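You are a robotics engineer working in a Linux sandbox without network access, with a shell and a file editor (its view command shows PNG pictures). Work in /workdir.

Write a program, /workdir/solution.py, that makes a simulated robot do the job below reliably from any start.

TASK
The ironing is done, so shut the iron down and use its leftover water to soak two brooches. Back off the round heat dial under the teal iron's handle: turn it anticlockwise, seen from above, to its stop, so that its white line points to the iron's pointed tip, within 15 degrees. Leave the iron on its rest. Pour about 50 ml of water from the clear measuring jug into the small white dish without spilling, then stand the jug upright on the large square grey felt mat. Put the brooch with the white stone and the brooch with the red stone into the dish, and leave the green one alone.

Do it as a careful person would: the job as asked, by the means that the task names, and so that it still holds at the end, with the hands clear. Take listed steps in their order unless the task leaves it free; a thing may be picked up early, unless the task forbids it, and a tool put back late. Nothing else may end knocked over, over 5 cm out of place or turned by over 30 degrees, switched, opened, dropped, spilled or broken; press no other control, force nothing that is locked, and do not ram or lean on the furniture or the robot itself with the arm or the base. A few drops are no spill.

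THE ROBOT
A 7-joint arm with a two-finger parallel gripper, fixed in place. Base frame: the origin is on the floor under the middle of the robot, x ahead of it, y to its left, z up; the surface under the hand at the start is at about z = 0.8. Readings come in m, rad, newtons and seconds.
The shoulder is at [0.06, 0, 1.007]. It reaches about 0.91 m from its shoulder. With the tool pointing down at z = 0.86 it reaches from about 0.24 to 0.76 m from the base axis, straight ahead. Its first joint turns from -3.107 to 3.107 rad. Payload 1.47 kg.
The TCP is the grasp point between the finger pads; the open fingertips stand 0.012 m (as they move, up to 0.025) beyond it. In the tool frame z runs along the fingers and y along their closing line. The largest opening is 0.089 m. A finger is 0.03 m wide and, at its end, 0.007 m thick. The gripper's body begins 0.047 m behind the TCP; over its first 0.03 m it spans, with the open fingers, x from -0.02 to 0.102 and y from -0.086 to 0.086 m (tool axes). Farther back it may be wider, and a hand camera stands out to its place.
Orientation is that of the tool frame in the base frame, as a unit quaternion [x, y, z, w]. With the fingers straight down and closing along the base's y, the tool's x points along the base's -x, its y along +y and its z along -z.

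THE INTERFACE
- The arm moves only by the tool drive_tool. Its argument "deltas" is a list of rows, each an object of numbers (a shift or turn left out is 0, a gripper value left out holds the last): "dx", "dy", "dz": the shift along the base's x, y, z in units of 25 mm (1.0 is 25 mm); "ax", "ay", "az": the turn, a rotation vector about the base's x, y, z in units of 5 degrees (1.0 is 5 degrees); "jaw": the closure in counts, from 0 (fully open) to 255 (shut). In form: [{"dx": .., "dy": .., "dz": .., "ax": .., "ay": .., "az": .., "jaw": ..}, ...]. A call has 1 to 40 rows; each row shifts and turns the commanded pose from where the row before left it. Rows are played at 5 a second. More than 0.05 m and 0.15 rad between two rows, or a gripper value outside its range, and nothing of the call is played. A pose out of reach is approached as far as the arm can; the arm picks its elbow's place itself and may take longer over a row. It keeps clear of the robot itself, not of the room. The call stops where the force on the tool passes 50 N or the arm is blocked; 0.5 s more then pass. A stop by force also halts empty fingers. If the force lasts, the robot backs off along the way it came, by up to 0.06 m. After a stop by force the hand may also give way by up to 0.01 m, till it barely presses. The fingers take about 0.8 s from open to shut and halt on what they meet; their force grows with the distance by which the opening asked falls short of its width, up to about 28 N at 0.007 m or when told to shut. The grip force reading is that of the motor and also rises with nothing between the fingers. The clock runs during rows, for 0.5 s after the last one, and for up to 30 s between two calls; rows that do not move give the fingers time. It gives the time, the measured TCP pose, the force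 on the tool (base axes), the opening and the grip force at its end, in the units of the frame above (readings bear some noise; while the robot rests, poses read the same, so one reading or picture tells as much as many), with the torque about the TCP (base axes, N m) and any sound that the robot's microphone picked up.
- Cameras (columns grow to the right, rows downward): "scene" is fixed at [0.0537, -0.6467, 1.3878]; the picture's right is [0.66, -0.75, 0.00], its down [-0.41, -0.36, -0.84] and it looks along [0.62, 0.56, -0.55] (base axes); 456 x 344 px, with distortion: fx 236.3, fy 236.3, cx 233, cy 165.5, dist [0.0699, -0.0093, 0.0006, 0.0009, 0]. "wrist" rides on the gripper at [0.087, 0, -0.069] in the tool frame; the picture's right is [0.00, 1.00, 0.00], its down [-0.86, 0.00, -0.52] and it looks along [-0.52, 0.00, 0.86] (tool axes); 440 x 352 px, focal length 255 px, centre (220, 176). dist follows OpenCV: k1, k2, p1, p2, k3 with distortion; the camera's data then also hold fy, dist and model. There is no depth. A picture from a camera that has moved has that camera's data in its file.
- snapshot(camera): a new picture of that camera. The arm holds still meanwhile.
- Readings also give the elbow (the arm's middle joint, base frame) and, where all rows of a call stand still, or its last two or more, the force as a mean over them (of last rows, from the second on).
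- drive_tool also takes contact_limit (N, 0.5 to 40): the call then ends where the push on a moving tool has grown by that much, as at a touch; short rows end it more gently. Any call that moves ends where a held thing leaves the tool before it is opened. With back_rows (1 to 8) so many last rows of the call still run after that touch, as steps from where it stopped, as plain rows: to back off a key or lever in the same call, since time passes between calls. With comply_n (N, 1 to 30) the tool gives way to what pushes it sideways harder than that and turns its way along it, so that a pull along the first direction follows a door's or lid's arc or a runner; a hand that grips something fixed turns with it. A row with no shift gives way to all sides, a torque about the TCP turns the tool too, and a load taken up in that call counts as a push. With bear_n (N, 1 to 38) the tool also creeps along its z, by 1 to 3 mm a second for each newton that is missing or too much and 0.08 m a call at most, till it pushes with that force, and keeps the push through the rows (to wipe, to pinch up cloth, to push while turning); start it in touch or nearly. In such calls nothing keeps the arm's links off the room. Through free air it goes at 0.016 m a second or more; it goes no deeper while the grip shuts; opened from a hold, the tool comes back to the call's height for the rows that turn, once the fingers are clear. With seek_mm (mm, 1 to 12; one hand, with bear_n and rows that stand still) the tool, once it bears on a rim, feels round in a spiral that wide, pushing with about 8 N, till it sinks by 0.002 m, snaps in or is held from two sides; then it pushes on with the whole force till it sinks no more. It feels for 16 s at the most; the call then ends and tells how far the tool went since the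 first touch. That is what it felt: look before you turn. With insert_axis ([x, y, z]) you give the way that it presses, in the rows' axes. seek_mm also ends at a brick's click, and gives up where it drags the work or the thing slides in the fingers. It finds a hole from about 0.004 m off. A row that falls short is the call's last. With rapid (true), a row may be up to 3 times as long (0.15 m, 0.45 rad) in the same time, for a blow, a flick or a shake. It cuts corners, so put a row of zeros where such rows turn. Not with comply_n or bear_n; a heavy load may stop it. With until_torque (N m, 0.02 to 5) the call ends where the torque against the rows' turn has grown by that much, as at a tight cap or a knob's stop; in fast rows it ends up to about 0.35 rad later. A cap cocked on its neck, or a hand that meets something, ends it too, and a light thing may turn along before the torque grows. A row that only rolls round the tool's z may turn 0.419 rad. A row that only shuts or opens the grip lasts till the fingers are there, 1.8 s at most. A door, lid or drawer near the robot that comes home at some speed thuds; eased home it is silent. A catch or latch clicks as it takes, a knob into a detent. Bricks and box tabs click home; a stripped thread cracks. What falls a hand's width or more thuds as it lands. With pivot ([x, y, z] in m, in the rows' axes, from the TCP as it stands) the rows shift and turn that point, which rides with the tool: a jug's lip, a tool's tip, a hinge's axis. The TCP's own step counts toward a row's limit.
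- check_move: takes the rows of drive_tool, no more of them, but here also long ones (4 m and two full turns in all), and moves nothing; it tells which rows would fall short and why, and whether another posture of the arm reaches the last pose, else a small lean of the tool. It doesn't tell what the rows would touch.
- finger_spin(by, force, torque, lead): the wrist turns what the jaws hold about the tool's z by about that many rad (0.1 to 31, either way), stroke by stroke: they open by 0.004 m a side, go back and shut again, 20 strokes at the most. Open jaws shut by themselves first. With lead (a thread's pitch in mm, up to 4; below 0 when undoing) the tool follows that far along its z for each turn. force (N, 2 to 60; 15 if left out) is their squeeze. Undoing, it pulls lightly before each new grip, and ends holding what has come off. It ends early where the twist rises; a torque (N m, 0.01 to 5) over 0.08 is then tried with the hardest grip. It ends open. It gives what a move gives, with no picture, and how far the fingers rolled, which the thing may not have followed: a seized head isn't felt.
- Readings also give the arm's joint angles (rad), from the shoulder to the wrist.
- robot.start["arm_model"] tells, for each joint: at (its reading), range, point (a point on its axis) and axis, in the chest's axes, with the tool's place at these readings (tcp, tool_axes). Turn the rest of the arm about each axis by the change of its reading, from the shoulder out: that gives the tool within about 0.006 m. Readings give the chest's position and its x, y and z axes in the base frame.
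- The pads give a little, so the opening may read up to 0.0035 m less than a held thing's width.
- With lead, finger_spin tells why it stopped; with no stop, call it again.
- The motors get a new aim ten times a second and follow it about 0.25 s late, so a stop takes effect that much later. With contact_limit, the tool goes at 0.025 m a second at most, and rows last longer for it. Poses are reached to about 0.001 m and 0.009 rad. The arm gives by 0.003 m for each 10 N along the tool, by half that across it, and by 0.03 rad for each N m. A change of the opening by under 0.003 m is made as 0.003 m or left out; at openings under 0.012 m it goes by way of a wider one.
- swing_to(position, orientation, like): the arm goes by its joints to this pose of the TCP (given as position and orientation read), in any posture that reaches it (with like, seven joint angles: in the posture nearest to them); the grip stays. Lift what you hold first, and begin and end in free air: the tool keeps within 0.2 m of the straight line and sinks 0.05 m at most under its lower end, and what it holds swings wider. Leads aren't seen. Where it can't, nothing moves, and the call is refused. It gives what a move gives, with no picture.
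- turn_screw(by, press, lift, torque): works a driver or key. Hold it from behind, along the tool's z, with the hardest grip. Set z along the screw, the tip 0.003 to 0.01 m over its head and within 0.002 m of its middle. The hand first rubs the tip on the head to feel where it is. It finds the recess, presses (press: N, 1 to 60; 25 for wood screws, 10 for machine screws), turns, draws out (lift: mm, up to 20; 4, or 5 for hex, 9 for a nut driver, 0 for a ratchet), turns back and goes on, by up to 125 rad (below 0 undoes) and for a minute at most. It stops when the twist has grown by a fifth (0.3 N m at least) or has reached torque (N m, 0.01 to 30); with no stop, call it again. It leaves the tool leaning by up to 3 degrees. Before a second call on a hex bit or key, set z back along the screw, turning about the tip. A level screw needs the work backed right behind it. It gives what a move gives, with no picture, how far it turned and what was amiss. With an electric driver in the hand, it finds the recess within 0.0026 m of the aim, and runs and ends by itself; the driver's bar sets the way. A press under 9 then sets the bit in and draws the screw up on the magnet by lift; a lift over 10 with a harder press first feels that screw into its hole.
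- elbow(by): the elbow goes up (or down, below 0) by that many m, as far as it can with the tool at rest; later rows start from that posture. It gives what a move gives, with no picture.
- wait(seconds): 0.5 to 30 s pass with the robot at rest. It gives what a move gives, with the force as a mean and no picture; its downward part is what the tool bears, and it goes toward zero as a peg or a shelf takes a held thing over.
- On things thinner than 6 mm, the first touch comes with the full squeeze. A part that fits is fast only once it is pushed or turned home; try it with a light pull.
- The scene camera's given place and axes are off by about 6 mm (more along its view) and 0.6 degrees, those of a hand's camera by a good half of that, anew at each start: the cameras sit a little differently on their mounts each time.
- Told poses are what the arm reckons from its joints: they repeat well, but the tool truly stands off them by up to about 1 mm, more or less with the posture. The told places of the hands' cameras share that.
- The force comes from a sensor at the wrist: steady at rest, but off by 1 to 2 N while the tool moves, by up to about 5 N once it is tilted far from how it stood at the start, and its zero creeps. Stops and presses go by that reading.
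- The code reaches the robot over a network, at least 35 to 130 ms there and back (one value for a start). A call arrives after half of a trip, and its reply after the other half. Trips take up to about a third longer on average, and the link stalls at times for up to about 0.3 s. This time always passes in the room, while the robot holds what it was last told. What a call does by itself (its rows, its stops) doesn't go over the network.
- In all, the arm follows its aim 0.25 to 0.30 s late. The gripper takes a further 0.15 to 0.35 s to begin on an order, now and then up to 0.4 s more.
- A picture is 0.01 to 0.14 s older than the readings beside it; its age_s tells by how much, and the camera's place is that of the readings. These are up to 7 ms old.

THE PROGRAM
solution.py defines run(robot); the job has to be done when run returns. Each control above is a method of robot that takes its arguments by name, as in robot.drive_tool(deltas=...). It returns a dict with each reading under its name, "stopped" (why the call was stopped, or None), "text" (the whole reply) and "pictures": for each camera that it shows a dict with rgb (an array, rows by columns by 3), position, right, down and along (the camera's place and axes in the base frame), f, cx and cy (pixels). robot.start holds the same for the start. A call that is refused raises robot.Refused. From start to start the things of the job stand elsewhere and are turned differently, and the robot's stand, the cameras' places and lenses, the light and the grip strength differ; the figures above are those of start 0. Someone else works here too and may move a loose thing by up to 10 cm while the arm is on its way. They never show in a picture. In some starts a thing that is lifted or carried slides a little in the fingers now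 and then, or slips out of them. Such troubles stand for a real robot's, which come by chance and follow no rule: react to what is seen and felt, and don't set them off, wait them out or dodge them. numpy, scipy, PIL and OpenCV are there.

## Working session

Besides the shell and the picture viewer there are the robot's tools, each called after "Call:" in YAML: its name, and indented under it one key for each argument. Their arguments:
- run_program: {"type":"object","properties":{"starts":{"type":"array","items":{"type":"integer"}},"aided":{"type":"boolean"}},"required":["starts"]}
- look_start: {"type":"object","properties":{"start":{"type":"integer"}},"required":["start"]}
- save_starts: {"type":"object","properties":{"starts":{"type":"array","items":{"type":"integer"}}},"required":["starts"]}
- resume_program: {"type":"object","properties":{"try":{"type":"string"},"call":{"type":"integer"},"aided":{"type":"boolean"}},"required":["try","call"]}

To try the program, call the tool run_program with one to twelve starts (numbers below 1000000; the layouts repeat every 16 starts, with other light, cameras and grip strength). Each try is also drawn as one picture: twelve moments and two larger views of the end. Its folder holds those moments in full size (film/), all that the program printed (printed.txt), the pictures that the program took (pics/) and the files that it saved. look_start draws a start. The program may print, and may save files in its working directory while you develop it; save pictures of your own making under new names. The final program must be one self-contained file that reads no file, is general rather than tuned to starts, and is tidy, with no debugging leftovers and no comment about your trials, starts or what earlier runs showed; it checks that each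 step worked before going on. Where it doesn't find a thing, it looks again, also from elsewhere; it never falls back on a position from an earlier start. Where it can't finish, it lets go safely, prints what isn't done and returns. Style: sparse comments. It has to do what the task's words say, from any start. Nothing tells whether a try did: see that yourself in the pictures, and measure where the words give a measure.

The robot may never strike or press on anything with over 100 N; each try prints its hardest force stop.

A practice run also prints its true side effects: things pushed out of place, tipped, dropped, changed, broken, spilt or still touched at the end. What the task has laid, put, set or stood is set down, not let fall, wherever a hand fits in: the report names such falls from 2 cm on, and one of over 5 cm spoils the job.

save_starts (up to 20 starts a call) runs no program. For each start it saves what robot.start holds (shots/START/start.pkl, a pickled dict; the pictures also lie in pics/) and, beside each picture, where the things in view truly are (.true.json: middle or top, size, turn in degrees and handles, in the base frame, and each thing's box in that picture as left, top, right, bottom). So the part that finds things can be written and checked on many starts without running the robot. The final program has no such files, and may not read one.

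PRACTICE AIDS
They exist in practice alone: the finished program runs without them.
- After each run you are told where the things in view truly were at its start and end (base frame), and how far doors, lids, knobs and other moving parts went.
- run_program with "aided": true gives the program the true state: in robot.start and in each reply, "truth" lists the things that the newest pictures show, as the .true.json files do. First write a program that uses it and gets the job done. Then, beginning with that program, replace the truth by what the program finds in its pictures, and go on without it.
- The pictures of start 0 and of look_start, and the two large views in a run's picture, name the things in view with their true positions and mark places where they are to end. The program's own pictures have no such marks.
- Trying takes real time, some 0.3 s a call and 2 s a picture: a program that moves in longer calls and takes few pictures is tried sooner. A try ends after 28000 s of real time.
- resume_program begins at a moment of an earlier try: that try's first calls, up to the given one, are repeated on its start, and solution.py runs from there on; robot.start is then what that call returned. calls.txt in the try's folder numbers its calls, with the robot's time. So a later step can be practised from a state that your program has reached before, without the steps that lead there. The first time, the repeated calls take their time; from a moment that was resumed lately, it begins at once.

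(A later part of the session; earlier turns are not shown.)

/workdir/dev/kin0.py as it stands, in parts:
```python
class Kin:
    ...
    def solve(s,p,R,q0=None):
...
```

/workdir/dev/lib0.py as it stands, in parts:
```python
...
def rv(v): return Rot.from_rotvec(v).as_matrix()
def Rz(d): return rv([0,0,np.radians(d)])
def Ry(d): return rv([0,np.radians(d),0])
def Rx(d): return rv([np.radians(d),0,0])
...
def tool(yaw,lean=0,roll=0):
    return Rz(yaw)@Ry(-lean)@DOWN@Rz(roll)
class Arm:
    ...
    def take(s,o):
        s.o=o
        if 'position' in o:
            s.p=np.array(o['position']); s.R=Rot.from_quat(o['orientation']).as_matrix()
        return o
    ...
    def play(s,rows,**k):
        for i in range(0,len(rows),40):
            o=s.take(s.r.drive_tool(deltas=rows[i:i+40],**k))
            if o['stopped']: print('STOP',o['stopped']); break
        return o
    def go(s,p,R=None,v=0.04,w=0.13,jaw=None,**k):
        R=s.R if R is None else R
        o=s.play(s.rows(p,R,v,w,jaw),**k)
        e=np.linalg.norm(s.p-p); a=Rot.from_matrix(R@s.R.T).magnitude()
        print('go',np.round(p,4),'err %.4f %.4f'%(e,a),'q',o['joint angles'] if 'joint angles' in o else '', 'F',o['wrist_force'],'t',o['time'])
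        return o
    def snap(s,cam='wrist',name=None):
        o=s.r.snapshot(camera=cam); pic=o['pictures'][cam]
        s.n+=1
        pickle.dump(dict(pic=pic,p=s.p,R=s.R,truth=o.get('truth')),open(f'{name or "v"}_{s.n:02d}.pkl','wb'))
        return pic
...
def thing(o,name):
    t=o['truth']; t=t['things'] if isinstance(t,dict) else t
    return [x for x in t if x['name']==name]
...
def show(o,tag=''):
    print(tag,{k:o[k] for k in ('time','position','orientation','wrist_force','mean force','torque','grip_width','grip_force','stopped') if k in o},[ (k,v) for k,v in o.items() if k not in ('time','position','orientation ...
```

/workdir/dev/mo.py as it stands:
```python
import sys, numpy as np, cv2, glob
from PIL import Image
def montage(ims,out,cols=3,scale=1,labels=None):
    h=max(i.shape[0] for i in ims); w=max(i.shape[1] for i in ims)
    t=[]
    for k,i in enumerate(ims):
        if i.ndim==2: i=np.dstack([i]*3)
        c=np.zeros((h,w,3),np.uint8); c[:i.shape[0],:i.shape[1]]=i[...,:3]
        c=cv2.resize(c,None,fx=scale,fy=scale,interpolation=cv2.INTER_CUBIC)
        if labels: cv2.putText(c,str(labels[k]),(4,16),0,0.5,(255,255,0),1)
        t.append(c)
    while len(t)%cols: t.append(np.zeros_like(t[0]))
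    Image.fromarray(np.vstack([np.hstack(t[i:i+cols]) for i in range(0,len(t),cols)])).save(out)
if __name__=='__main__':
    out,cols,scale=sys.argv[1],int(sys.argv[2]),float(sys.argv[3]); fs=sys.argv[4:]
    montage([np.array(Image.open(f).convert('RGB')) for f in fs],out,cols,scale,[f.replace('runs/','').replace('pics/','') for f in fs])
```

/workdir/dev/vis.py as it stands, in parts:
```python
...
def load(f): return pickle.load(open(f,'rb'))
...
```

```bash
cd /workdir; sed "s/'//g; s/orientation/o/; s/position/p/; s/wrist_force/F/" runs/004_start0/printed.txt | cut -c1-330 | head -75; ls runs/004_start0/pics/*wrist.png | sed -n '2,$p' | xargs python3 dev/mo.py out/b.png 5 0.9
```

```text
 swing [-0.25  0.68 -0.    1.43  1.32  1.71 -2.14] [-0.251, 0.679, -0.003, 1.431, 1.325, 1.716, -2.147] 2.3 [-0.0003 -0.0001 -0.0001] None
30 {time: 3.9, p: [0.6646, 0.0983, 1.0179], o: [0.533, 0.532, 0.465, -0.465], F: [2.5, 2.9, -0.7], mean force: [2.62, 2.91, -0.68], torque: [0.05, 0.19, 0.33], grip_width: 0.0781, grip_force: 0.0, stopped: None} []
60 {time: 5.3, p: [0.6646, 0.0983, 1.0178], o: [0.534, 0.532, 0.466, -0.464], F: [2.6, 3.0, -0.6], mean force: [2.64, 2.93, -0.64], torque: [0.04, 0.19, 0.34], grip_width: 0.068, grip_force: 0.1, stopped: None} []
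90 {time: 6.5, p: [0.6646, 0.0983, 1.0178], o: [0.534, 0.532, 0.466, -0.464], F: [2.7, 2.9, -0.6], mean force: [2.65, 2.94, -0.63], torque: [0.04, 0.19, 0.35], grip_width: 0.0579, grip_force: 0.0, stopped: None} []
120 {time: 7.7, p: [0.6646, 0.0983, 1.0178], o: [0.534, 0.532, 0.466, -0.464], F: [2.7, 2.9, -0.6], mean force: [2.67, 2.94, -0.64], torque: [0.04, 0.19, 0.35], grip_width: 0.0467, grip_force: 0.1, stopped: None} []
150 {time: 8.9, p: [0.6646, 0.0983, 1.0178], o: [0.534, 0.532, 0.466, -0.464], F: [2.6, 2.9, -0.6], mean force: [2.66, 2.9, -0.62], torque: [0.04, 0.19, 0.35], grip_width: 0.0368, grip_force: 0.0, stopped: None} []
180 {time: 10.1, p: [0.6646, 0.0983, 1.0178], o: [0.534, 0.532, 0.466, -0.464], F: [2.6, 2.9, -0.6], mean force: [2.66, 2.89, -0.65], torque: [0.04, 0.19, 0.34], grip_width: 0.0259, grip_force: 0.0, stopped: None} []
210 {time: 11.3, p: [0.6646, 0.0983, 1.0178], o: [0.534, 0.532, 0.466, -0.464], F: [2.7, 2.9, -0.7], mean force: [2.68, 2.87, -0.66], torque: [0.05, 0.19, 0.36], grip_width: 0.016, grip_force: 0.1, stopped: None} []
240 {time: 12.5, p: [0.6646, 0.0983, 1.0178], o: [0.534, 0.532, 0.466, -0.464], F: [2.6, 2.8, -0.7], mean force: [2.69, 2.86, -0.67], torque: [0.06, 0.19, 0.34], grip_width: 0.0061, grip_force: 0.1, stopped: None} []
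255 {time: 13.7, p: [0.6646, 0.0983, 1.0178], o: [0.534, 0.532, 0.466, -0.464], F: [2.6, 2.8, -0.7], mean force: [2.69, 2.87, -0.65], torque: [0.05, 0.19, 0.34], grip_width: 0.0, grip_force: 22.4, stopped: None} []
100 {time: 15.1, p: [0.6646, 0.0984, 1.0178], o: [0.534, 0.532, 0.466, -0.464], F: [2.6, 2.9, -0.6], mean force: [2.68, 2.86, -0.64], torque: [0.04, 0.19, 0.34], grip_width: 0.0541, grip_force: 0.0, stopped: None} []
zero {time: 15.9, p: [0.6646, 0.0984, 1.0178], o: [0.534, 0.532, 0.466, -0.464], F: [2.6, 2.9, -0.7], mean force: [2.69, 2.85, -0.63], torque: [0.05, 0.19, 0.34], grip_width: 0.0541, grip_force: 0.0, stopped: None} []
zero {time: 16.7, p: [0.6646, 0.0984, 1.0178], o: [0.534, 0.532, 0.466, -0.464], F: [2.6, 2.8, -0.7], mean force: [2.7, 2.85, -0.65], torque: [0.05, 0.19, 0.35], grip_width: 0.0541, grip_force: 0.0, stopped: None} []
zero {time: 17.5, p: [0.6646, 0.0984, 1.0178], o: [0.534, 0.532, 0.466, -0.464], F: [2.7, 2.8, -0.7], mean force: [2.7, 2.85, -0.64], torque: [0.06, 0.19, 0.35], grip_width: 0.0541, grip_force: 0.1, stopped: None} []
az0.2deg {time: 18.3, p: [0.6647, 0.0983, 1.0176], o: [0.531, 0.535, 0.463, -0.467], F: [2.7, 3.1, -0.7], torque: [0.04, 0.19, 0.37], grip_width: 0.0541, grip_force: 0.1, stopped: None} []
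az0.2deg {time: 19.1, p: [0.6647, 0.0984, 1.0179], o: [0.531, 0.535, 0.463, -0.467], F: [2.7, 3.0, -0.7], torque: [0.04, 0.19, 0.37], grip_width: 0.0541, grip_force: 0.0, stopped: None} []
az0.2deg {time: 19.9, p: [0.6647, 0.0984, 1.0178], o: [0.531, 0.534, 0.464, -0.466], F: [2.8, 3.1, -0.7], torque: [0.05, 0.19, 0.38], grip_width: 0.0541, grip_force: 0.1, stopped: None} []
az0.2deg {time: 20.7, p: [0.6647, 0.0983, 1.0178], o: [0.529, 0.536, 0.461, -0.468], F: [2.9, 2.7, -0.8], torque: [0.07, 0.19, 0.4], grip_width: 0.0541, grip_force: 0.0, stopped: None} []
az0.2deg {time: 21.5, p: [0.6648, 0.0983, 1.0178], o: [0.529, 0.537, 0.461, -0.468], F: [2.8, 2.8, -0.8], torque: [0.07, 0.19, 0.39], grip_width: 0.0541, grip_force: 0.0, stopped: None} []
az0.2deg {time: 22.3, p: [0.6648, 0.0984, 1.0181], o: [0.527, 0.539, 0.459, -0.47], F: [3.0, 2.5, -0.8], torque: [0.07, 0.19, 0.41], grip_width: 0.0541, grip_force: 0.0, stopped: None} []
go [0.665  0.1585 0.9042] err 0.0007 0.0035 q [-0.173, 0.831, 0.044, 1.489, 1.347, 1.557, -2.327] F [3.1, 2.6, -1.3] t 23.7
go [0.665  0.2245 0.9042] err 0.0005 0.0047 q [-0.091, 0.812, 0.094, 1.524, 1.401, 1.442, -2.325] F [2.9, 2.2, -1.2] t 27.2
 {time: 27.2, p: [0.6654, 0.2243, 0.9044], o: [0.534, 0.535, 0.464, -0.462], F: [2.9, 2.2, -1.2], torque: [0.09, 0.18, 0.38], grip_width: 0.0541, grip_force: 0.1, stopped: None} []
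STOP stopped in row 10: the force on the tool changed by as much as was asked; the commanded pose now lies on the rows line, as far along as the tool got
go [0.665  0.2245 0.8922] err 0.0079 0.0045 q [-0.093, 0.824, 0.098, 1.518, 1.403, 1.445, -2.328] F [2.9, 2.8, 0.0] t 29.9
 {time: 29.9, p: [0.6656, 0.2244, 0.9], o: [0.534, 0.532, 0.465, -0.465], F: [2.9, 2.8, 0.0], torque: [0.1, 0.16, 0.39], grip_width: 0.0541, grip_force: 0.0, stopped: "stopped in row 10: the force on the tool changed by as much as was asked; the commanded pose now lies on the rows line, as far along as the tool got"} [(stopped i
time: 29.9
p: [0.6656, 0.2244, 0.9]
o: [0.534, 0.532, 0.465, -0.465]
F: [2.9, 2.8, 0.0]
torque: [0.1, 0.16, 0.39]
grip_width: 0.0541
grip_force: 0.0
joint angles: [-0.093, 0.824, 0.098, 1.518, 1.403, 1.445, -2.328]
elbow: [0.3099, -0.0179, 1.1681]
joints allow a turn about the tools z of: [5.236, -0.698]
chest p: [-0.0002, -0.0002, 1.0071]
chest axes: [[1.0, 0.0, 0.0], [0.0, 1.0, 0.0], [0.0, 0.0, 1.0]]
stopped in row 10: the force on the tool changed by as much as was asked; the commanded pose now lies on the rows line, as far along as the tool got
corner z 0.8821691087602809
 {time: 31.1, p: [0.6656, 0.2244, 0.9], o: [0.534, 0.532, 0.465, -0.465], F: [2.9, 2.7, -0.3], mean force: [2.95, 2.81, -0.15], torque: [0.11, 0.17, 0.39], grip_width: 0.0541, grip_force: 0.1, stopped: None} []
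go [0.665  0.2245 0.9028] err 0.0008 0.0056 q [-0.094, 0.817, 0.098, 1.524, 1.403, 1.445, -2.325] F [3.1, 2.6, -0.6] t 31.9
 {time: 31.9, p: [0.6648, 0.2239, 0.9024], o: [0.534, 0.531, 0.464, -0.465], F: [3.1, 2.6, -0.6], torque: [0.04, 0.19, 0.4], grip_width: 0.0541, grip_force: 0.1, stopped: None} []
go [0.6592 0.2256 0.9028] err 0.0010 0.0063 q [-0.08, 0.578, 0.152, 1.922, 1.789, 1.138, -2.532] F [2.9, 1.4, -1.0] t 34.5
back {time: 34.5, p: [0.6585, 0.226, 0.9023], o: [0.625, 0.425, 0.543, -0.367], F: [2.9, 1.4, -1.0], torque: [-0.02, 0.16, 0.21], grip_width: 0.0541, grip_force: 0.1, stopped: None} []
shut {time: 36.9, p: [0.6597, 0.2266, 0.9026], o: [0.624, 0.425, 0.543, -0.367], F: [5.0, 3.0, 0.2], mean force: [4.35, 2.47, -0.15], torque: [-0.08, 0.19, 0.14], grip_width: 0.0397, grip_force: 16.5, stopped: None} []
turn {time: 41.2, p: [0.6681, 0.2257, 0.9027], o: [0.465, 0.595, 0.403, -0.516], F: [4.2, 3.0, -0.8], torque: [0.06, 0.23, 0.5], grip_width: 0.0397, grip_force: 16.5, stopped: None} []
dial 134.3
open {time: 42.5, p: [0.6681, 0.2257, 0.9027], o: [0.465, 0.595, 0.403, -0.517], F: [3.1, 2.9, -0.9], mean force: [3.3, 2.92, -0.84], torque: [0.07, 0.21, 0.51], grip_width: 0.0544, grip_force: 0.1, stopped: None} []
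go [0.6592 0.2256 0.9028] err 0.0010 0.0066 q [-0.105, 0.578, 0.182, 1.923, 1.782, 1.126, -2.536] F [3.0, 1.8, -0.8] t 46.3
back {time: 46.3, p: [0.6584, 0.2254, 0.9023], o: [0.625, 0.425, 0.543, -0.366], F: [3.0, 1.8, -0.8], torque: [-0.11, 0.18, 0.17], grip_width: 0.0544, grip_force: 0.1, stopped: None} []
shut {time: 48.6, p: [0.6585, 0.2255, 0.9025], o: [0.626, 0.424, 0.544, -0.364], F: [4.7, 0.7, 0.3], mean force: [3.93, 1.2, 0.15], torque: [-0.09, 0.22, 0.14], grip_width: 0.0403, grip_force: 16.2, stopped: None} []
turn {time: 52.9, p: [0.6677, 0.2248, 0.9026], o: [0.466, 0.597, 0.402, -0.514], F: [4.0, 2.9, -0.1], torque: [0.05, 0.19, 0.5], grip_width: 0.0403, grip_force: 16.7, stopped: None} []
dial 98.4
open {time: 54.1, p: [0.6676, 0.2248, 0.9025], o: [0.466, 0.597, 0.402, -0.515], F: [3.1, 2.5, -0.8], mean force: [3.35, 2.65, -0.71], torque: [0.08, 0.22, 0.5], grip_width: 0.0541, grip_force: 0.0, stopped: None} [(heard, click)]
go [0.6592 0.2256 0.9028] err 0.0013 0.0027 q [-0.094, 0.583, 0.169, 1.916, 1.789, 1.133, -2.532] F [2.8, 1.8, -0.6] t 58.0
back {time: 58.0, p: [0.6601, 0.2259, 0.9019], o: [0.625, 0.422, 0.544, -0.368], F: [2.8, 1.8, -0.6], torque: [-0.09, 0.18, 0.22], grip_width: 0.0541, grip_force: 0.0, stopped: None} []
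shut {time: 59.7, p: [0.6592, 0.2271, 0.9023], o: [0.623, 0.423, 0.544, -0.37], F: [0.5, 3.3, 0.0], mean force: [1.19, 2.69, -0.01], torque: [-0.05, 0.2, 0.25], grip_width: 0.04, grip_force: 18.5, stopped: None} []
turn {time: 64.0, p: [0.6677, 0.2261, 0.9023], o: [0.463, 0.594, 0.404, -0.519], F: [0.5, 4.5, -0.9], torque: [0.09, 0.19, 0.51], grip_width: 0.04, grip_force: 18.6, stopped: None} []
dial 55.5
open {time: 65.3, p: [0.6685, 0.2252, 0.9026], o: [0.464, 0.593, 0.404, -0.519], F: [2.7, 2.7, -1.2], mean force: [2.21, 3.33, -1.09], torque: [0.14, 0.22, 0.45], grip_width: 0.0536, grip_force: 0.1, stopped: None} []
go [0.6592 0.2256 0.9028] err 0.0005 0.0105 q [-0.117, 0.579, 0.195, 1.923, 1.78, 1.117, -2.545] F [3.2, 1.6, -0.7] t 69.1
back {time: 69.1, p: [0.6588, 0.2254, 0.9027], o: [0.624, 0.425, 0.545, -0.363], F: [3.2, 1.6, -0.7], torque: [-0.08, 0.18, 0.22], grip_width: 0.0536, grip_force: 0.0, stopped: None} []
shut {time: 71.4, p: [0.6587, 0.2257, 0.9028], o: [0.624, 0.424, 0.544, -0.367], F: [2.6, 2.0, 0.2], mean force: [2.61, 1.92, 0.04], torque: [-0.07, 0.2, 0.2], grip_width: 0.0397, grip_force: 16.8, stopped: None} []
turn {time: 75.7, p: [0.6679, 0.2249, 0.9025], o: [0.465, 0.595, 0.404, -0.516], F: [0.9, 4.6, -0.3], torque: [0.09, 0.21, 0.52], grip_width: 0.0397, grip_force: 17.0, stopped: None} []
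dial 19.4
open {time: 77.0, p: [0.669, 0.224, 0.9023], o: [0.465, 0.595, 0.404, -0.516], F: [3.0, 2.8, -1.2], mean force: [2.28, 3.43, -0.84], torque: [0.12, 0.22, 0.49], grip_width: 0.0536, grip_force: 0.0, stopped: None} []
go [0.6592 0.2256 0.9028] err 0.0008 0.0045 q [-0.11, 0.581, 0.188, 1.922, 1.785, 1.126, -2.539] F [3.1, 1.6, -1.0] t 80.8
back {time: 80.8, p: [0.6589, 0.2255, 0.9021], o: [0.624, 0.423, 0.545, -0.367], F: [3.1, 1.6, -1.0], torque: [-0.1, 0.17, 0.18], grip_width: 0.0536, grip_force: 0.1, stopped: None} []
shut {time: 82.4, p: [0.659, 0.2259, 0.9023], o: [0.624, 0.423, 0.545, -0.367], F: [2.4, 2.0, 0.3], mean force: [2.68, 1.87, 0.01], torque: [-0.09, 0.19, 0.15], grip_width: 0.04, grip_force: 18.8, stopped: None} []
STOP stopped in row 12: the torque grew by the amount asked; the commanded pose is now the measured one
turn {time: 85.3, p: [0.6635, 0.2253, 0.9026], o: [0.545, 0.522, 0.475, -0.451], F: [3.5, 3.0, 0.2], torque: [0.02, 0.17, 0.34], grip_width: 0.04, grip_force: 16.5, stopped: stopped in row 12: the torque grew by the amount asked; the commanded pose is now the measured one} [(heard, click), (stopped in row 12, the torque grew by 
dial 1.3
open {time: 86.3, p: [0.6634, 0.2253, 0.9025], o: [0.545, 0.523, 0.475, -0.452], F: [2.8, 2.6, -0.3], mean force: [2.86, 2.58, -0.19], torque: [-0.01, 0.18, 0.35], grip_width: 0.0536, grip_force: 0.0, stopped: None} []
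go [0.665  0.2245 0.9028] err 0.0008 0.0060 q [-0.122, 0.815, 0.14, 1.529, 1.381, 1.419, -2.321] F [3.8, 2.3, -0.8] t 87.5
```

View /workdir/out/b.png

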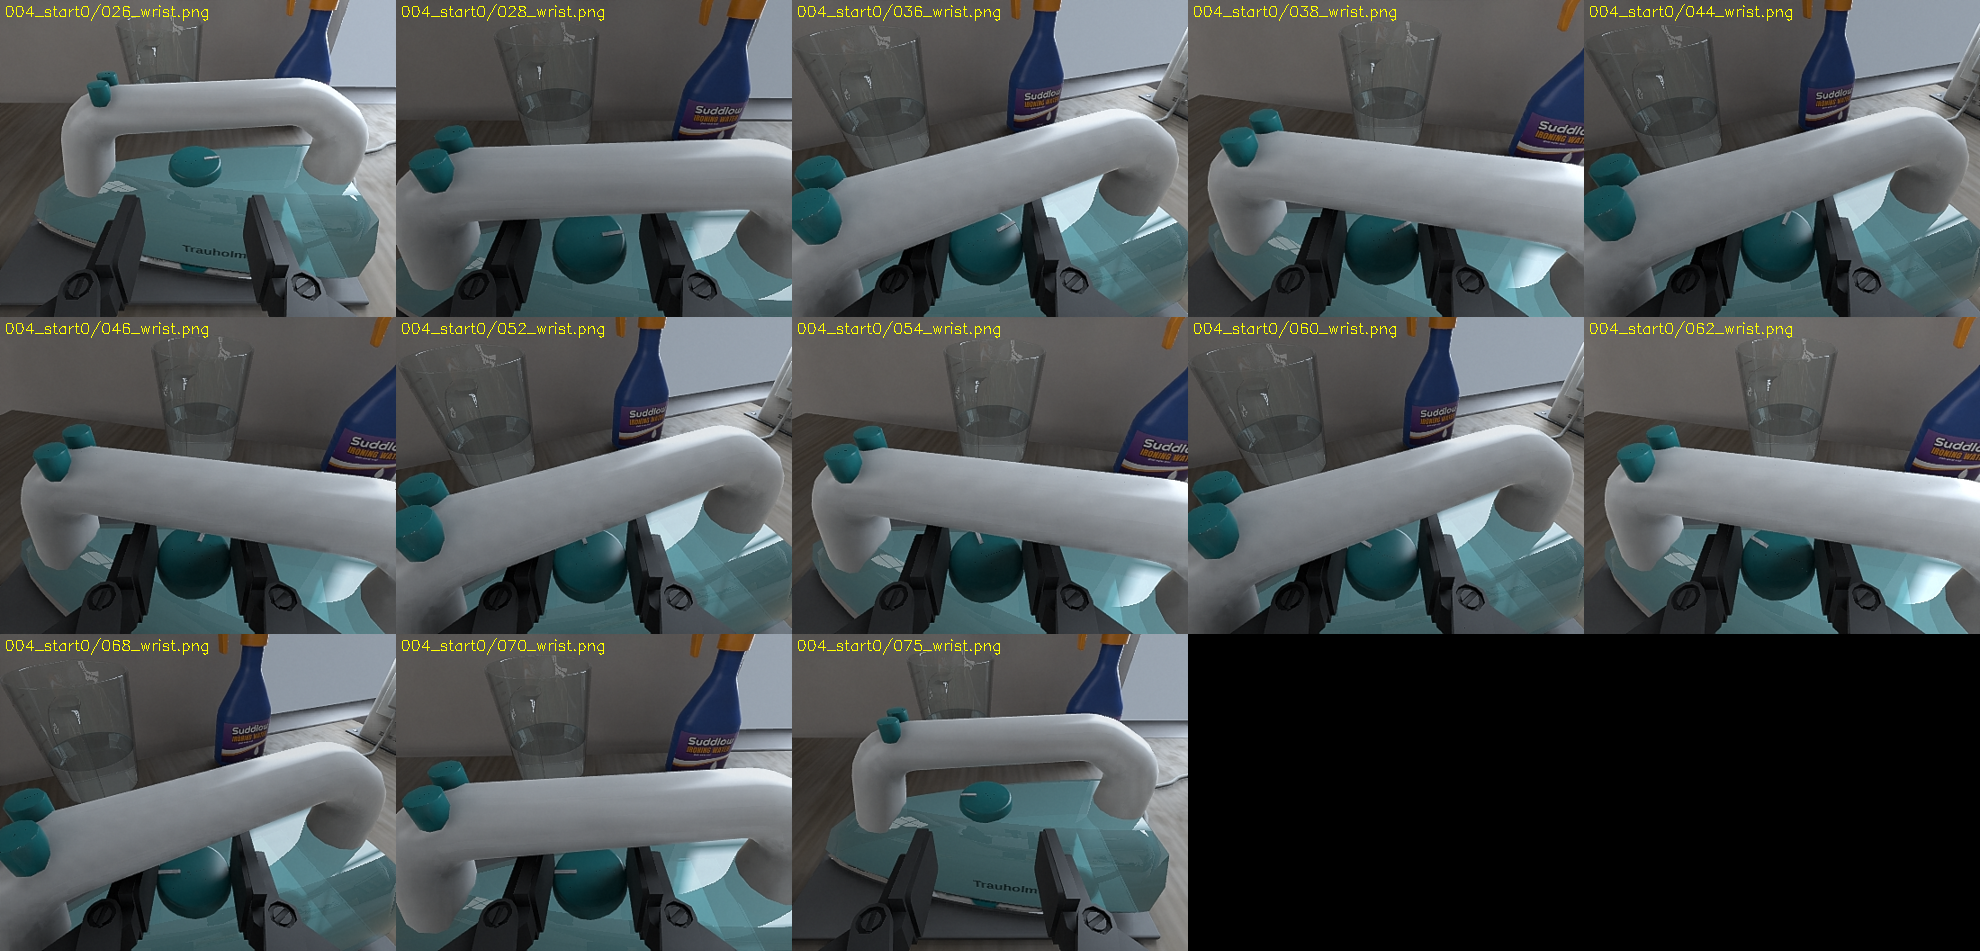

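```bash
cd /workdir; cat > dev/lib1.py <<'E'
class Arm2(Arm):
    def __init__(s,robot):
        Arm.__init__(s,robot); s.cp=s.p.copy(); s.cR=s.R.copy(); s.K=Kin(robot.start)
    def follow(s,poses,jaw=None,**k):
        rows=[]; p,R=s.cp,s.cR
        for p1,R1 in poses:
            row=dict(zip(('dx','dy','dz','ax','ay','az'),map(float,np.r_[(p1-p)/0.025,np.degrees(Rot.from_matrix(R1@R.T).as_rotvec())/5])))
            if jaw is not None: row['jaw']=jaw
            rows.append(row); p,R=p1,R1
        o=s.play(rows,**k)
        if o['stopped']: s.cp,s.cR=s.p.copy(),s.R.copy()
        else: s.cp,s.cR=np.array(p),R
        e=np.linalg.norm(s.p-s.cp); a=Rot.from_matrix(s.cR@s.R.T).magnitude()
        if e>0.003 or a>0.02: print('LAG',e,a)
        return o
    def move(s,p,R=None,v=0.03,w=0.1,jaw=None,ease=True,**k):
        R=s.cR if R is None else R
        d=np.asarray(p)-s.cp; a=Rot.from_matrix(R@s.cR.T).as_rotvec()
        n=int(np.ceil(max(1,np.linalg.norm(d)/v,np.linalg.norm(a)/w)*(1.5 if ease else 1)))
        t=np.arange(1,n+1)/n
        if ease: t=t*t*(3-2*t)
        return s.follow([(s.cp+d*u,rv(a*u)@s.cR) for u in t],jaw,**k)
    def swing(s,p,R,q=None):
        swing(s,s.K,p,R,q); s.cp,s.cR=np.array(p),R
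    def weigh(s,t=2):
        o=s.take(s.r.wait(seconds=t)); return np.array(o['mean force'])
def pinch(phi,lean,side,depth=0.024):
    r=Rz(phi)[:,0]
    R=Rz(phi)@Ry(2.8)@Rx(lean)@np.array([[0,side,0],[side,0,0],[0,0,-1.]])
    return r*(0.0588-depth*0.048)+[0,0,0.145-depth],R
def jugpose(o):
    j=thing(o,'measuring jug')[0]
    J=Rz(j['yaw']+180)
    return np.array([*j['centre'][:2],j['foot_top_z'][0]])+0.0155*J[:,0],J
E
cat > dev/t4.py <<'E'
for f in ('lib0','kin0','lib1'): exec(open(f'dev/{f}.py').read())
np.set_printoptions(precision=2,suppress=True,linewidth=200)
st=pickle.load(open('shots/0/start.pkl','rb')); K=Kin(st)
t=json=__import__('json').load(open('shots/0/pics/000_scene.true.json'))
c,J=jugpose({'truth':t}); dish=np.array(thing({'truth':t},'trinket dish')[0]['centre'])
for phi in (100,140):
  for lean in (0,-15,15):
    for side in (1,-1):
        g,G=pinch(phi,lean,side); q=K.solve(c+J@g,J@G); print(phi,lean,side,(J@G)[:,0],(J@G)[:,2],q)
        if q is None or lean: continue
        for az in range(0,360,45):
            out=[]
            for th in (0,60):
                Jp=Rz(az)@Ry(th); o=dish+[0,0,0.16 if th==0 else 0.07]-Jp@[0.072,0,0.145]
                out.append(K.solve(o+Jp@g,Jp@G,q))
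            print('    ',az,*out)
E
python3 dev/t4.py
```

```text
100 0 1 [ 0.12 -0.99  0.  ] [ 0.05  0.01 -1.  ] [ 0.76  0.78 -0.    1.06 -0.03  1.27  2.22]
     0 [-0.43 -1.41  0.    2.95 -0.04  1.57  2.54] [-0.15 -0.12  0.    2.43 -0.18  1.86  2.84]
     45 [-0.93 -1.22 -0.    2.92  0.01  1.4   1.25] [ 0.14 -0.49  0.    2.78 -0.6   1.73  2.48]
     90 [-0.98 -0.79 -0.    2.75  0.05  1.16  0.4 ] None
     135 [-0.81 -0.5  -0.    2.56  0.05  1.09 -0.22] [-0.7  -1.02  0.04  3.03  2.87 -0.09 -2.96]
     180 [-0.58 -0.39 -0.    2.47  0.04  1.09 -0.77] [-1.47 -0.05 -0.    2.85 -1.72 -1.06  0.25]
     225 [-0.34 -0.44 -0.    2.51  0.01  1.12 -1.31] [-1.04 -0.3  -0.    2.66  0.98  1.4  -2.54]
     270 [-0.15 -0.67  0.    2.67 -0.02  1.19 -1.89] [-0.8  -0.05 -0.    2.37  0.61  1.7  -2.78]
     315 [-0.09 -1.06 -0.    2.85 -0.04  1.37 -2.61] None
100 0 -1 [-0.12  0.99  0.  ] [ 0.05  0.01 -1.  ] [ 0.76  0.78 -0.    1.06 -0.03  1.27 -0.92]
     0 [-0.42 -1.41 -0.    2.95 -0.04  1.57 -0.6 ] [-0.15 -0.12  0.    2.43 -0.18  1.86 -0.3 ]
     45 [-0.93 -1.22 -0.    2.92  0.02  1.4  -1.9 ] [ 0.14 -0.49  0.    2.78 -0.6   1.73 -0.66]
     90 [-0.98 -0.79 -0.    2.75  0.05  1.16 -2.74] None
     135 [-0.81 -0.5   0.    2.57  0.05  1.09  2.92] [-0.7  -1.01  0.02  3.03  2.9  -0.09  0.13]
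     180 [-0.58 -0.39 -0.    2.47  0.04  1.09  2.37] [-1.05 -0.79 -0.    3.04  1.37  0.9   0.94]
     225 [-0.34 -0.44 -0.    2.51  0.01  1.12  1.83] [-1.04 -0.3  -0.    2.66  0.98  1.4   0.6 ]
     270 [-0.15 -0.67  0.    2.67 -0.02  1.19  1.25] [-0.8  -0.05 -0.    2.37  0.61  1.7   0.36]
     315 [-0.09 -1.06  0.    2.85 -0.04  1.37  0.53] [-0.48  0.02 -0.    2.27  0.23  1.87  0.05]
100 -15 1 [ 0.13 -0.96 -0.26] [ 0.02  0.26 -0.96] [0.69 0.63 0.   1.35 0.23 0.99 2.03]
100 -15 -1 [-0.13  0.96  0.26] [ 0.02  0.26 -0.96] [ 0.69  0.63  0.    1.35  0.23  0.99 -1.12]
100 15 1 [ 0.11 -0.96  0.26] [ 0.08 -0.25 -0.96] None
100 15 -1 [-0.11  0.96 -0.26] [ 0.08 -0.25 -0.96] None
140 0 1 [ 0.73 -0.68  0.  ] [ 0.03  0.04 -1.  ] [0.69 0.72 0.   1.16 0.01 1.21 1.44]
     0 [-0.77 -1.53 -0.    2.98  0.    1.65  1.5 ] [-0.22 -0.23  0.    2.44 -0.23  1.93  2.07]
     45 [-1.12 -1.03 -0.    2.85  0.05  1.31  0.36] [ 0.03 -0.57  0.    2.74 -0.66  1.76  1.64]
     90 [-0.99 -0.58 -0.    2.62  0.05  1.12 -0.31] None
     135 [-0.74 -0.35  0.    2.44  0.04  1.09 -0.85] [-0.82 -0.92 -0.09  2.91 -2.73 -0.16  1.75]
     180 [-0.47 -0.3   0.    2.4   0.01  1.09 -1.35] [-0.85 -0.96 -0.    3.05  1.29  0.75 -2.62]
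     225 [-0.21 -0.44  0.    2.51 -0.02  1.12 -1.86] None
     270 [-0.   -0.78  0.    2.73 -0.04  1.22 -2.43] [-0.81 -0.22 -0.    2.45  0.61  1.75  2.85]
     315 [-0.09 -1.32  0.04  2.93 -0.01  1.52  2.97] [-0.52 -0.12 -0.    2.33  0.2   1.93  2.48]
140 0 -1 [-0.73  0.68  0.  ] [ 0.03  0.04 -1.  ] [ 0.69  0.72  0.    1.16  0.01  1.21 -1.7 ]
     0 [-0.77 -1.53 -0.    2.98  0.    1.65 -1.64] [-0.22 -0.23  0.    2.44 -0.23  1.93 -1.07]
     45 [-1.11 -1.04 -0.    2.85  0.05  1.31 -2.79] [ 0.03 -0.57  0.    2.74 -0.66  1.76 -1.5 ]
     90 [-0.99 -0.58 -0.    2.62  0.05  1.12  2.83] None
     135 [-0.74 -0.35 -0.    2.44  0.04  1.09  2.29] [-0.79 -0.91 -0.01  2.89 -2.93 -0.16 -1.09]
     180 [-0.47 -0.3  -0.    2.4   0.01  1.09  1.79] [-0.85 -0.96 -0.    3.05  1.29  0.75  0.52]
     225 [-0.21 -0.44  0.    2.51 -0.02  1.12  1.28] [-1.   -0.5  -0.    2.72  0.98  1.41  0.04]
     270 [-0.   -0.78  0.    2.73 -0.04  1.22  0.71] [-0.81 -0.22 -0.    2.45  0.61  1.75 -0.29]
     315 [-0.03 -1.32  0.    2.93 -0.05  1.52 -0.12] [-0.52 -0.12 -0.    2.33  0.2   1.93 -0.66]
140 -15 1 [ 0.72 -0.65 -0.26] [-0.16  0.21 -0.96] [0.6  0.78 0.   1.07 0.27 1.32 1.28]
140 -15 -1 [-0.72  0.65  0.26] [-0.16  0.21 -0.96] [ 0.6   0.78  0.    1.07  0.27  1.32 -1.86]
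140 15 1 [ 0.7  -0.67  0.26] [ 0.22 -0.14 -0.96] [ 0.78  0.7  -0.    1.21 -0.28  1.18  1.63]
140 15 -1 [-0.7   0.67 -0.26] [ 0.22 -0.14 -0.96] [ 0.78  0.7  -0.    1.21 -0.28  1.18 -1.51]
```

```bash
cd /workdir; cat > dev/e4.py <<'E'
def run(robot):
    a=Arm2(robot)
    c,J=jugpose(robot.start); dish=np.array(thing(robot.start,'trinket dish')[0]['centre'])
    g,G=pinch(140,0,-1)
    p=c+J@g; R=J@G
    a.swing(p+[0,0,0.09],R); a.play([{'jaw':170}]); a.snap(name='j')
    a.move(p,v=0.005,contact_limit=5); show(a.o); print('w0',a.weigh())
    show(a.play([{'jaw':255},{},{}]),'shut'); a.snap(name='j')
    a.move(p+[0,0,0.02],v=0.005); print('w1',a.weigh()); show(a.o); a.snap(name='j'); print(thing(pickle.load(open(f'j_{a.n:02d}.pkl','rb')),'measuring jug'))
    a.move(p+[-0.05,-0.01,0.17],v=0.02); print('w1',a.weigh())
    def at(az,th,z):
        Jp=Rz(az)@Ry(th); o=np.array([*dish[:2],z])-0.01*Rz(az)[:,0]-Jp@[0.072,0,0.145]
        return o+Jp@g,Jp@G
    a.move(*at(200,0,1.1),v=0.02,w=0.06); show(a.o)
    a.move(*at(270,0,1.0),v=0.02,w=0.06); show(a.o); a.snap(name='j')
    def h(th): return 0.8+0.02+0.145*np.cos(np.radians(th))-0.019*np.sin(np.radians(th))
    def tilt(t0,t1,n): a.follow([at(270,t,h(t)) for t in np.linspace(t0,t1,n+1)[1:]])
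    a.move(*at(270,0,h(0)))
    th=0
    for t in [20,35,42,44,46,47,48,49,50,51,52,53,54,55,56,57,58,59,60]:
        tilt(th,t,max(1,int((t-th)/2))); th=t
        f0=a.o['wrist_force']; w=[a.weigh(1) for i in range(2)]
        print('th',t,f0,w[0],w[1],a.o['torque'],a.o['time'],a.o.get('heard'),a.o['grip_width'])
        if t in(35,46,50,52,54,56,58):
            a.snap(name='j'); print(thing(pickle.load(open(f'j_{a.n:02d}.pkl','rb')),'measuring jug'))
        if t==46: ref=w[1][2]
        if t>46 and w[1][2]-ref>0.5: break
    a.snap('scene',name='j')
    for t in (46,35,0):
        tilt(th,t,max(1,int((th-t)/2))); th=t; print('back',t,a.weigh(1),a.weigh(1),a.weigh(1))
    a.snap(name='j')
    def on(z):
        Jp=Rz(250); o=np.array([0.58,-0.15,z]); return o+Jp@g,Jp@G
    a.move(*on(0.87)); a.move(*on(0.822),v=0.01); a.snap(name='j'); print(a.weigh(1))
    a.move(*on(0.80),v=0.0008,ease=False,contact_limit=4); show(a.o); print(a.weigh(1))
    show(a.play([{'jaw':170}]))
    a.move(a.cp+[0,0,0.1],v=0.015); a.snap(name='j')
    a.swing(np.array([0.3,-0.125,0.98]),tool(0,0,180)); a.snap(name='j')
E
cat dev/lib0.py dev/kin0.py dev/lib1.py dev/e4.py > solution.py
```

```text
(no output)
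```

Call:
run_program:
  starts: [0]
  aided: true

```text
start 0: the program ran to its end; ended at 158 s after 106 calls; force stops 0; side effects: jug was dropped, not set down; picture: runs/005_start0/film.png
truly, at the start (base frame, m): iron heat dial middle [0.665, 0.24, 0.885], turned to 170.0 degrees (shut 0.0, open 270.0); measuring jug middle [0.613, 0.455, 0.872], turned -93.0 degrees; trinket dish middle [0.268, -0.125, 0.812], turned 97.0 degrees; pressing mat top [0.743, -0.16, 0.811], turned -90.0 degrees; hijab brooch middle [0.713, 0.04, 0.817], turned -90.0 degrees; hijab brooch middle [0.543, 0.06, 0.817], turned -90.0 degrees; iron middle [0.65, 0.24, 0.882], turned 0.0 degrees; iron rest middle [0.65, 0.24, 0.803], turned -90.0 degrees
truly, at the end (base frame, m): iron heat dial middle [0.665, 0.24, 0.885], turned to 170.0 degrees (shut 0.0, open 270.0); measuring jug middle [0.394, -0.055, 0.872], turned 12.0 degrees; trinket dish middle [0.268, -0.125, 0.812], turned 97.0 degrees; pressing mat top [0.743, -0.16, 0.811], turned -90.0 degrees; hijab brooch middle [0.713, 0.04, 0.817], turned -90.0 degrees; middle table drawer middle [0.388, -0.375, 0.676], slid to 0.0 (shut 0.0, open 0.3); left table drawer middle [0.388, 0.162, 0.676], slid to 0.0 (shut 0.0, open 0.3)
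truly, parts that move: iron heat dial turns from 0 (shut) to 270 (open) degrees: 170 at the start, 170 to 170 on the way, 170 at the end; water spray trigger turns from 0 (shut) to 20 (open) degrees: -0 at the start, -0 to -0 on the way, -0 at the end; left table drawer slides from 0 (shut) to 300 (open) mm: 0 at the start, 0 to 0 on the way, 0 at the end; middle table drawer slides from 0 (shut) to 300 (open) mm: 0 at the start, 0 to 0 on the way, 0 at the end
5], 'yaw': 8.0, 'tilt': 48, 'foot_top_z': [0.999, 1.212], 'handles': [[0.454, -0.041, 1.124]]}]
LAG 0.19839348595095332 1.3775314991066052
th 55 [3.1, 1.9, -6.3] [ 3.08  1.8  -6.31] [ 3.05  1.78 -6.31] [-0.45, 0.1, 0.33] 96.5 None 0.0056
LAG 0.198103492414857 1.3787526194633977
th 56 [3.1, 1.7, -6.3] [ 3.06  1.78 -6.29] [ 3.1   1.77 -6.29] [-0.43, 0.11, 0.33] 100.5 None 0.0056
[{'name': 'measuring jug', 'centre': [0.377, -0.048, 1.107], 'size': [0.173, 0.12, 0.145], 'yaw': 8.0, 'tilt': 49, 'foot_top_z': [1.0, 1.214], 'handles': [[0.455, -0.042, 1.126]]}]
LAG 0.19974941686330183 1.380019073086025
th 57 [2.9, 1.6, -6.3] [ 2.97  1.55 -6.39] [ 3.    1.53 -6.37] [-0.39, 0.1, 0.34] 104.5 None 0.0056
LAG 0.19978996706787708 1.3808351185843628
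th 58 [3.0, 1.5, -6.4] [ 3.05  1.51 -6.35] [ 3.06  1.5  -6.31] [-0.4, 0.1, 0.34] 108.7 None 0.0056
[{'name': 'measuring jug', 'centre': [0.377, -0.05, 1.109], 'size': [0.173, 0.12, 0.145], 'yaw': 8.0, 'tilt': 50, 'foot_top_z': [1.003, 1.216], 'handles': [[0.455, -0.044, 1.128]]}]
LAG 0.20228237055494036 1.3851013443528242
th 59 [3.1, 1.6, -6.3] [ 3.17  1.65 -6.35] [ 3.15  1.64 -6.37] [-0.4, 0.11, 0.36] 112.8 None 0.0056
LAG 0.20235471612640593 1.386740671455854
th 60 [3.2, 1.6, -6.3] [ 3.13  1.63 -6.36] [ 3.11  1.63 -6.37] [-0.4, 0.11, 0.35] 116.7 None 0.0056
LAG 0.20174707951312607 1.3842725573091166
back 46 [ 2.5   1.23 -6.4 ] [ 2.52  1.24 -6.4 ] [ 2.5   1.26 -6.41]
LAG 0.2026681515497425 1.3799991649290577
back 35 [ 2.35  0.7  -6.04] [ 2.38  0.7  -6.06] [ 2.4   0.7  -6.07]
LAG 0.2093264554978688 1.3768903841366007
back 0 [ 0.73 -0.08 -5.21] [ 0.66 -0.03 -5.18] [ 0.64 -0.03 -5.21]
LAG 0.2513255969413691 1.028253074639561
LAG 0.2508217284157378 1.028253074639561
[ 0.43  0.07 -5.2 ]
LAG 0.25101015092217227 1.028253074639561
 {'time': 149.1, 'position': [0.4137, -0.0694, 1.0375], 'orientation': [-0.508, 0.861, 0.006, -0.034], 'wrist_force': [0.4, -0.1, -5.0], 'torque': [-0.1, -0.22, 0.01], 'grip_width': 0.0056, 'grip_force': 27.3, 'stopped': None} []
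[ 0.41 -0.11 -5.04]
 {'time': 152.0, 'position': [0.4137, -0.0694, 1.0376], 'orientation': [-0.508, 0.861, 0.006, -0.034], 'wrist_force': [0.4, -0.1, 0.3], 'mean force': [0.49, -0.17, -1.35], 'torque': [0.03, 0.04, 0.0], 'grip_width': 0.0301, 'grip_force': 0.1, 'stopped': None} [('heard', 'thud')]
LAG 0.24072554132342938 1.028253074639561
 swing [-0.48 -0.72 -0.    2.62 -0.    1.25 -0.48] [-0.476, -0.721, -0.003, 2.613, -0.003, 1.253, -0.478] 158.2 [ 0.0002 -0.0003 -0.0001] None
```

```bash
cd /workdir; sed "s/'//g; s/orientation/o/; s/position/p/; s/wrist_force/F/" runs/005_start0/printed.txt | cut -c1-400 | head -30; ls runs/005_start0/pics/*.png | sed -n '3,$p' | xargs python3 dev/mo.py out/b.png 5 0.85; cat runs/005_start0/calls.txt | head -20
```

```text
 swing [ 0.69  0.74  0.    0.86  0.01  1.49 -1.7 ] [0.723, 0.742, -0.061, 0.862, 0.049, 1.491, -1.717] 1.9 [-0.0003  0.0001 -0.0002] None
 {time: 10.4, p: [0.5746, 0.4285, 0.9211], o: [0.366, 0.93, 0.024, 0.009], F: [0.4, -0.1, 0.2], torque: [0.01, 0.07, 0.0], grip_width: 0.0291, grip_force: 0.0, stopped: None} []
w0 [ 0.42 -0.05  0.2 ]
shut {time: 14.7, p: [0.5752, 0.4282, 0.9212], o: [0.367, 0.93, 0.026, 0.01], F: [1.5, -1.1, 0.7], mean force: [1.18, -0.36, 0.36], torque: [0.08, -0.06, -0.14], grip_width: 0.0056, grip_force: 27.3, stopped: None} []
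w1 [ 0.38  0.22 -5.15]
 {time: 19.5, p: [0.5742, 0.428, 0.9406], o: [0.366, 0.93, 0.023, 0.01], F: [0.4, 0.2, -5.2], mean force: [0.38, 0.22, -5.15], torque: [-0.26, 0.26, -0.01], grip_width: 0.0056, grip_force: 27.5, stopped: None} []
[{name: measuring jug, centre: [0.61, 0.454, 0.891], size: [0.173, 0.12, 0.145], yaw: -91.0, tilt: 2, foot_top_z: [0.815, 0.966], handles: [[0.608, 0.374, 0.9]]}]
w1 [ 0.46 -0.11 -5.39]
LAG 0.041439064969404193 0.1484620027382453
 {time: 34.9, p: [0.4092, -0.0765, 1.078], o: [-0.511, 0.859, 0.022, -0.013], F: [0.4, 0.0, -5.5], torque: [-0.14, -0.19, 0.0], grip_width: 0.0056, grip_force: 27.0, stopped: None} [(out of reach, approached as far as the arm can, "row 2 (row 2: the arm would meet the robots body; short by 0.004 m and 0.017 rad)")]
LAG 0.1650457653472033 1.370176902938663
 {time: 36.3, p: [0.4091, -0.0765, 1.0779], o: [-0.511, 0.859, 0.022, -0.013], F: [0.4, 0.0, -5.4], torque: [-0.14, -0.2, 0.0], grip_width: 0.0056, grip_force: 27.8, stopped: None} [(out of reach, approached as far as the arm can, "row 4 (row 4: the arm would meet the robots body; short by 0.003 m and 0.017 rad)")]
LAG 0.1886745999307911 1.370176902938663
LAG 0.18839015816517357 1.3719615656039374
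th 20 [1.6, 0.7, -5.9] [ 1.62  0.7  -5.87] [ 1.63  0.68 -5.86] [-0.33, 0.0, 0.07] 42.9 None 0.0056
LAG 0.1884487053224658 1.3674007680049276
th 35 [2.3, 1.0, -6.3] [ 2.35  0.81 -6.28] [ 2.43  0.78 -6.27] [-0.36, 0.11, 0.2] 48.0 None 0.0056
[{name: measuring jug, centre: [0.375, -0.032, 1.087], size: [0.173, 0.12, 0.145], yaw: 10.0, tilt: 34, foot_top_z: [0.981, 1.192], handles: [[0.453, -0.022, 1.105]]}]
LAG 0.1880217018454351 1.3676742298107467
th 42 [2.6, 1.4, -6.8] [ 2.6   1.37 -6.77] [ 2.61  1.38 -6.78] [-0.36, 0.11, 0.25] 52.5 None 0.0056
LAG 0.18804815853297602 1.3658263957423773
th 44 [2.9, 1.2, -6.6] [ 2.93  1.33 -6.65] [ 2.92  1.31 -6.65] [-0.37, 0.13, 0.28] 56.4 None 0.0056
LAG 0.18867050620152676 1.366804507224815
th 46 [2.9, 1.7, -6.3] [ 2.86  1.67 -6.37] [ 2.84  1.72 -6.4 ] [-0.44, 0.12, 0.3] 60.3 None 0.0056
[{name: measuring jug, centre: [0.375, -0.04, 1.096], size: [0.173, 0.12, 0.145], yaw: 9.0, tilt: 45, foot_top_z: [0.988, 1.203], handles: [[0.453, -0.033, 1.115]]}]
LAG 0.1902329157902839 1.3710649952921015
th 47 [2.6, 1.6, -6.5] [ 2.66  1.73 -6.48] [ 2.65  1.72 -6.49] [-0.41, 0.09, 0.27] 64.5 None 0.0056
LAG 0.18997073040191592 1.3713053516000901
th 48 [2.7, 1.8, -6.5] [ 2.65  1.73 -6.5 ] [ 2.65  1.73 -6.49] [-0.41, 0.09, 0.27] 68.4 None 0.0056
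LAG 0.19204818044975663 1.372696659741733
1 1.9 s swing_to
2 3.9 s drive_tool
3 4.2 s snapshot
4 10.4 s drive_tool
5 12.9 s wait
6 14.7 s drive_tool
7 14.8 s snapshot
8 17.0 s drive_tool
9 19.5 s wait
10 19.6 s snapshot
11 22.6 s drive_tool
12 25.1 s wait
13 33.9 s drive_tool
14 34.9 s drive_tool
15 36.3 s drive_tool
16 36.4 s snapshot
17 37.2 s drive_tool
18 39.8 s drive_tool
19 41.3 s wait
20 42.9 s wait
```

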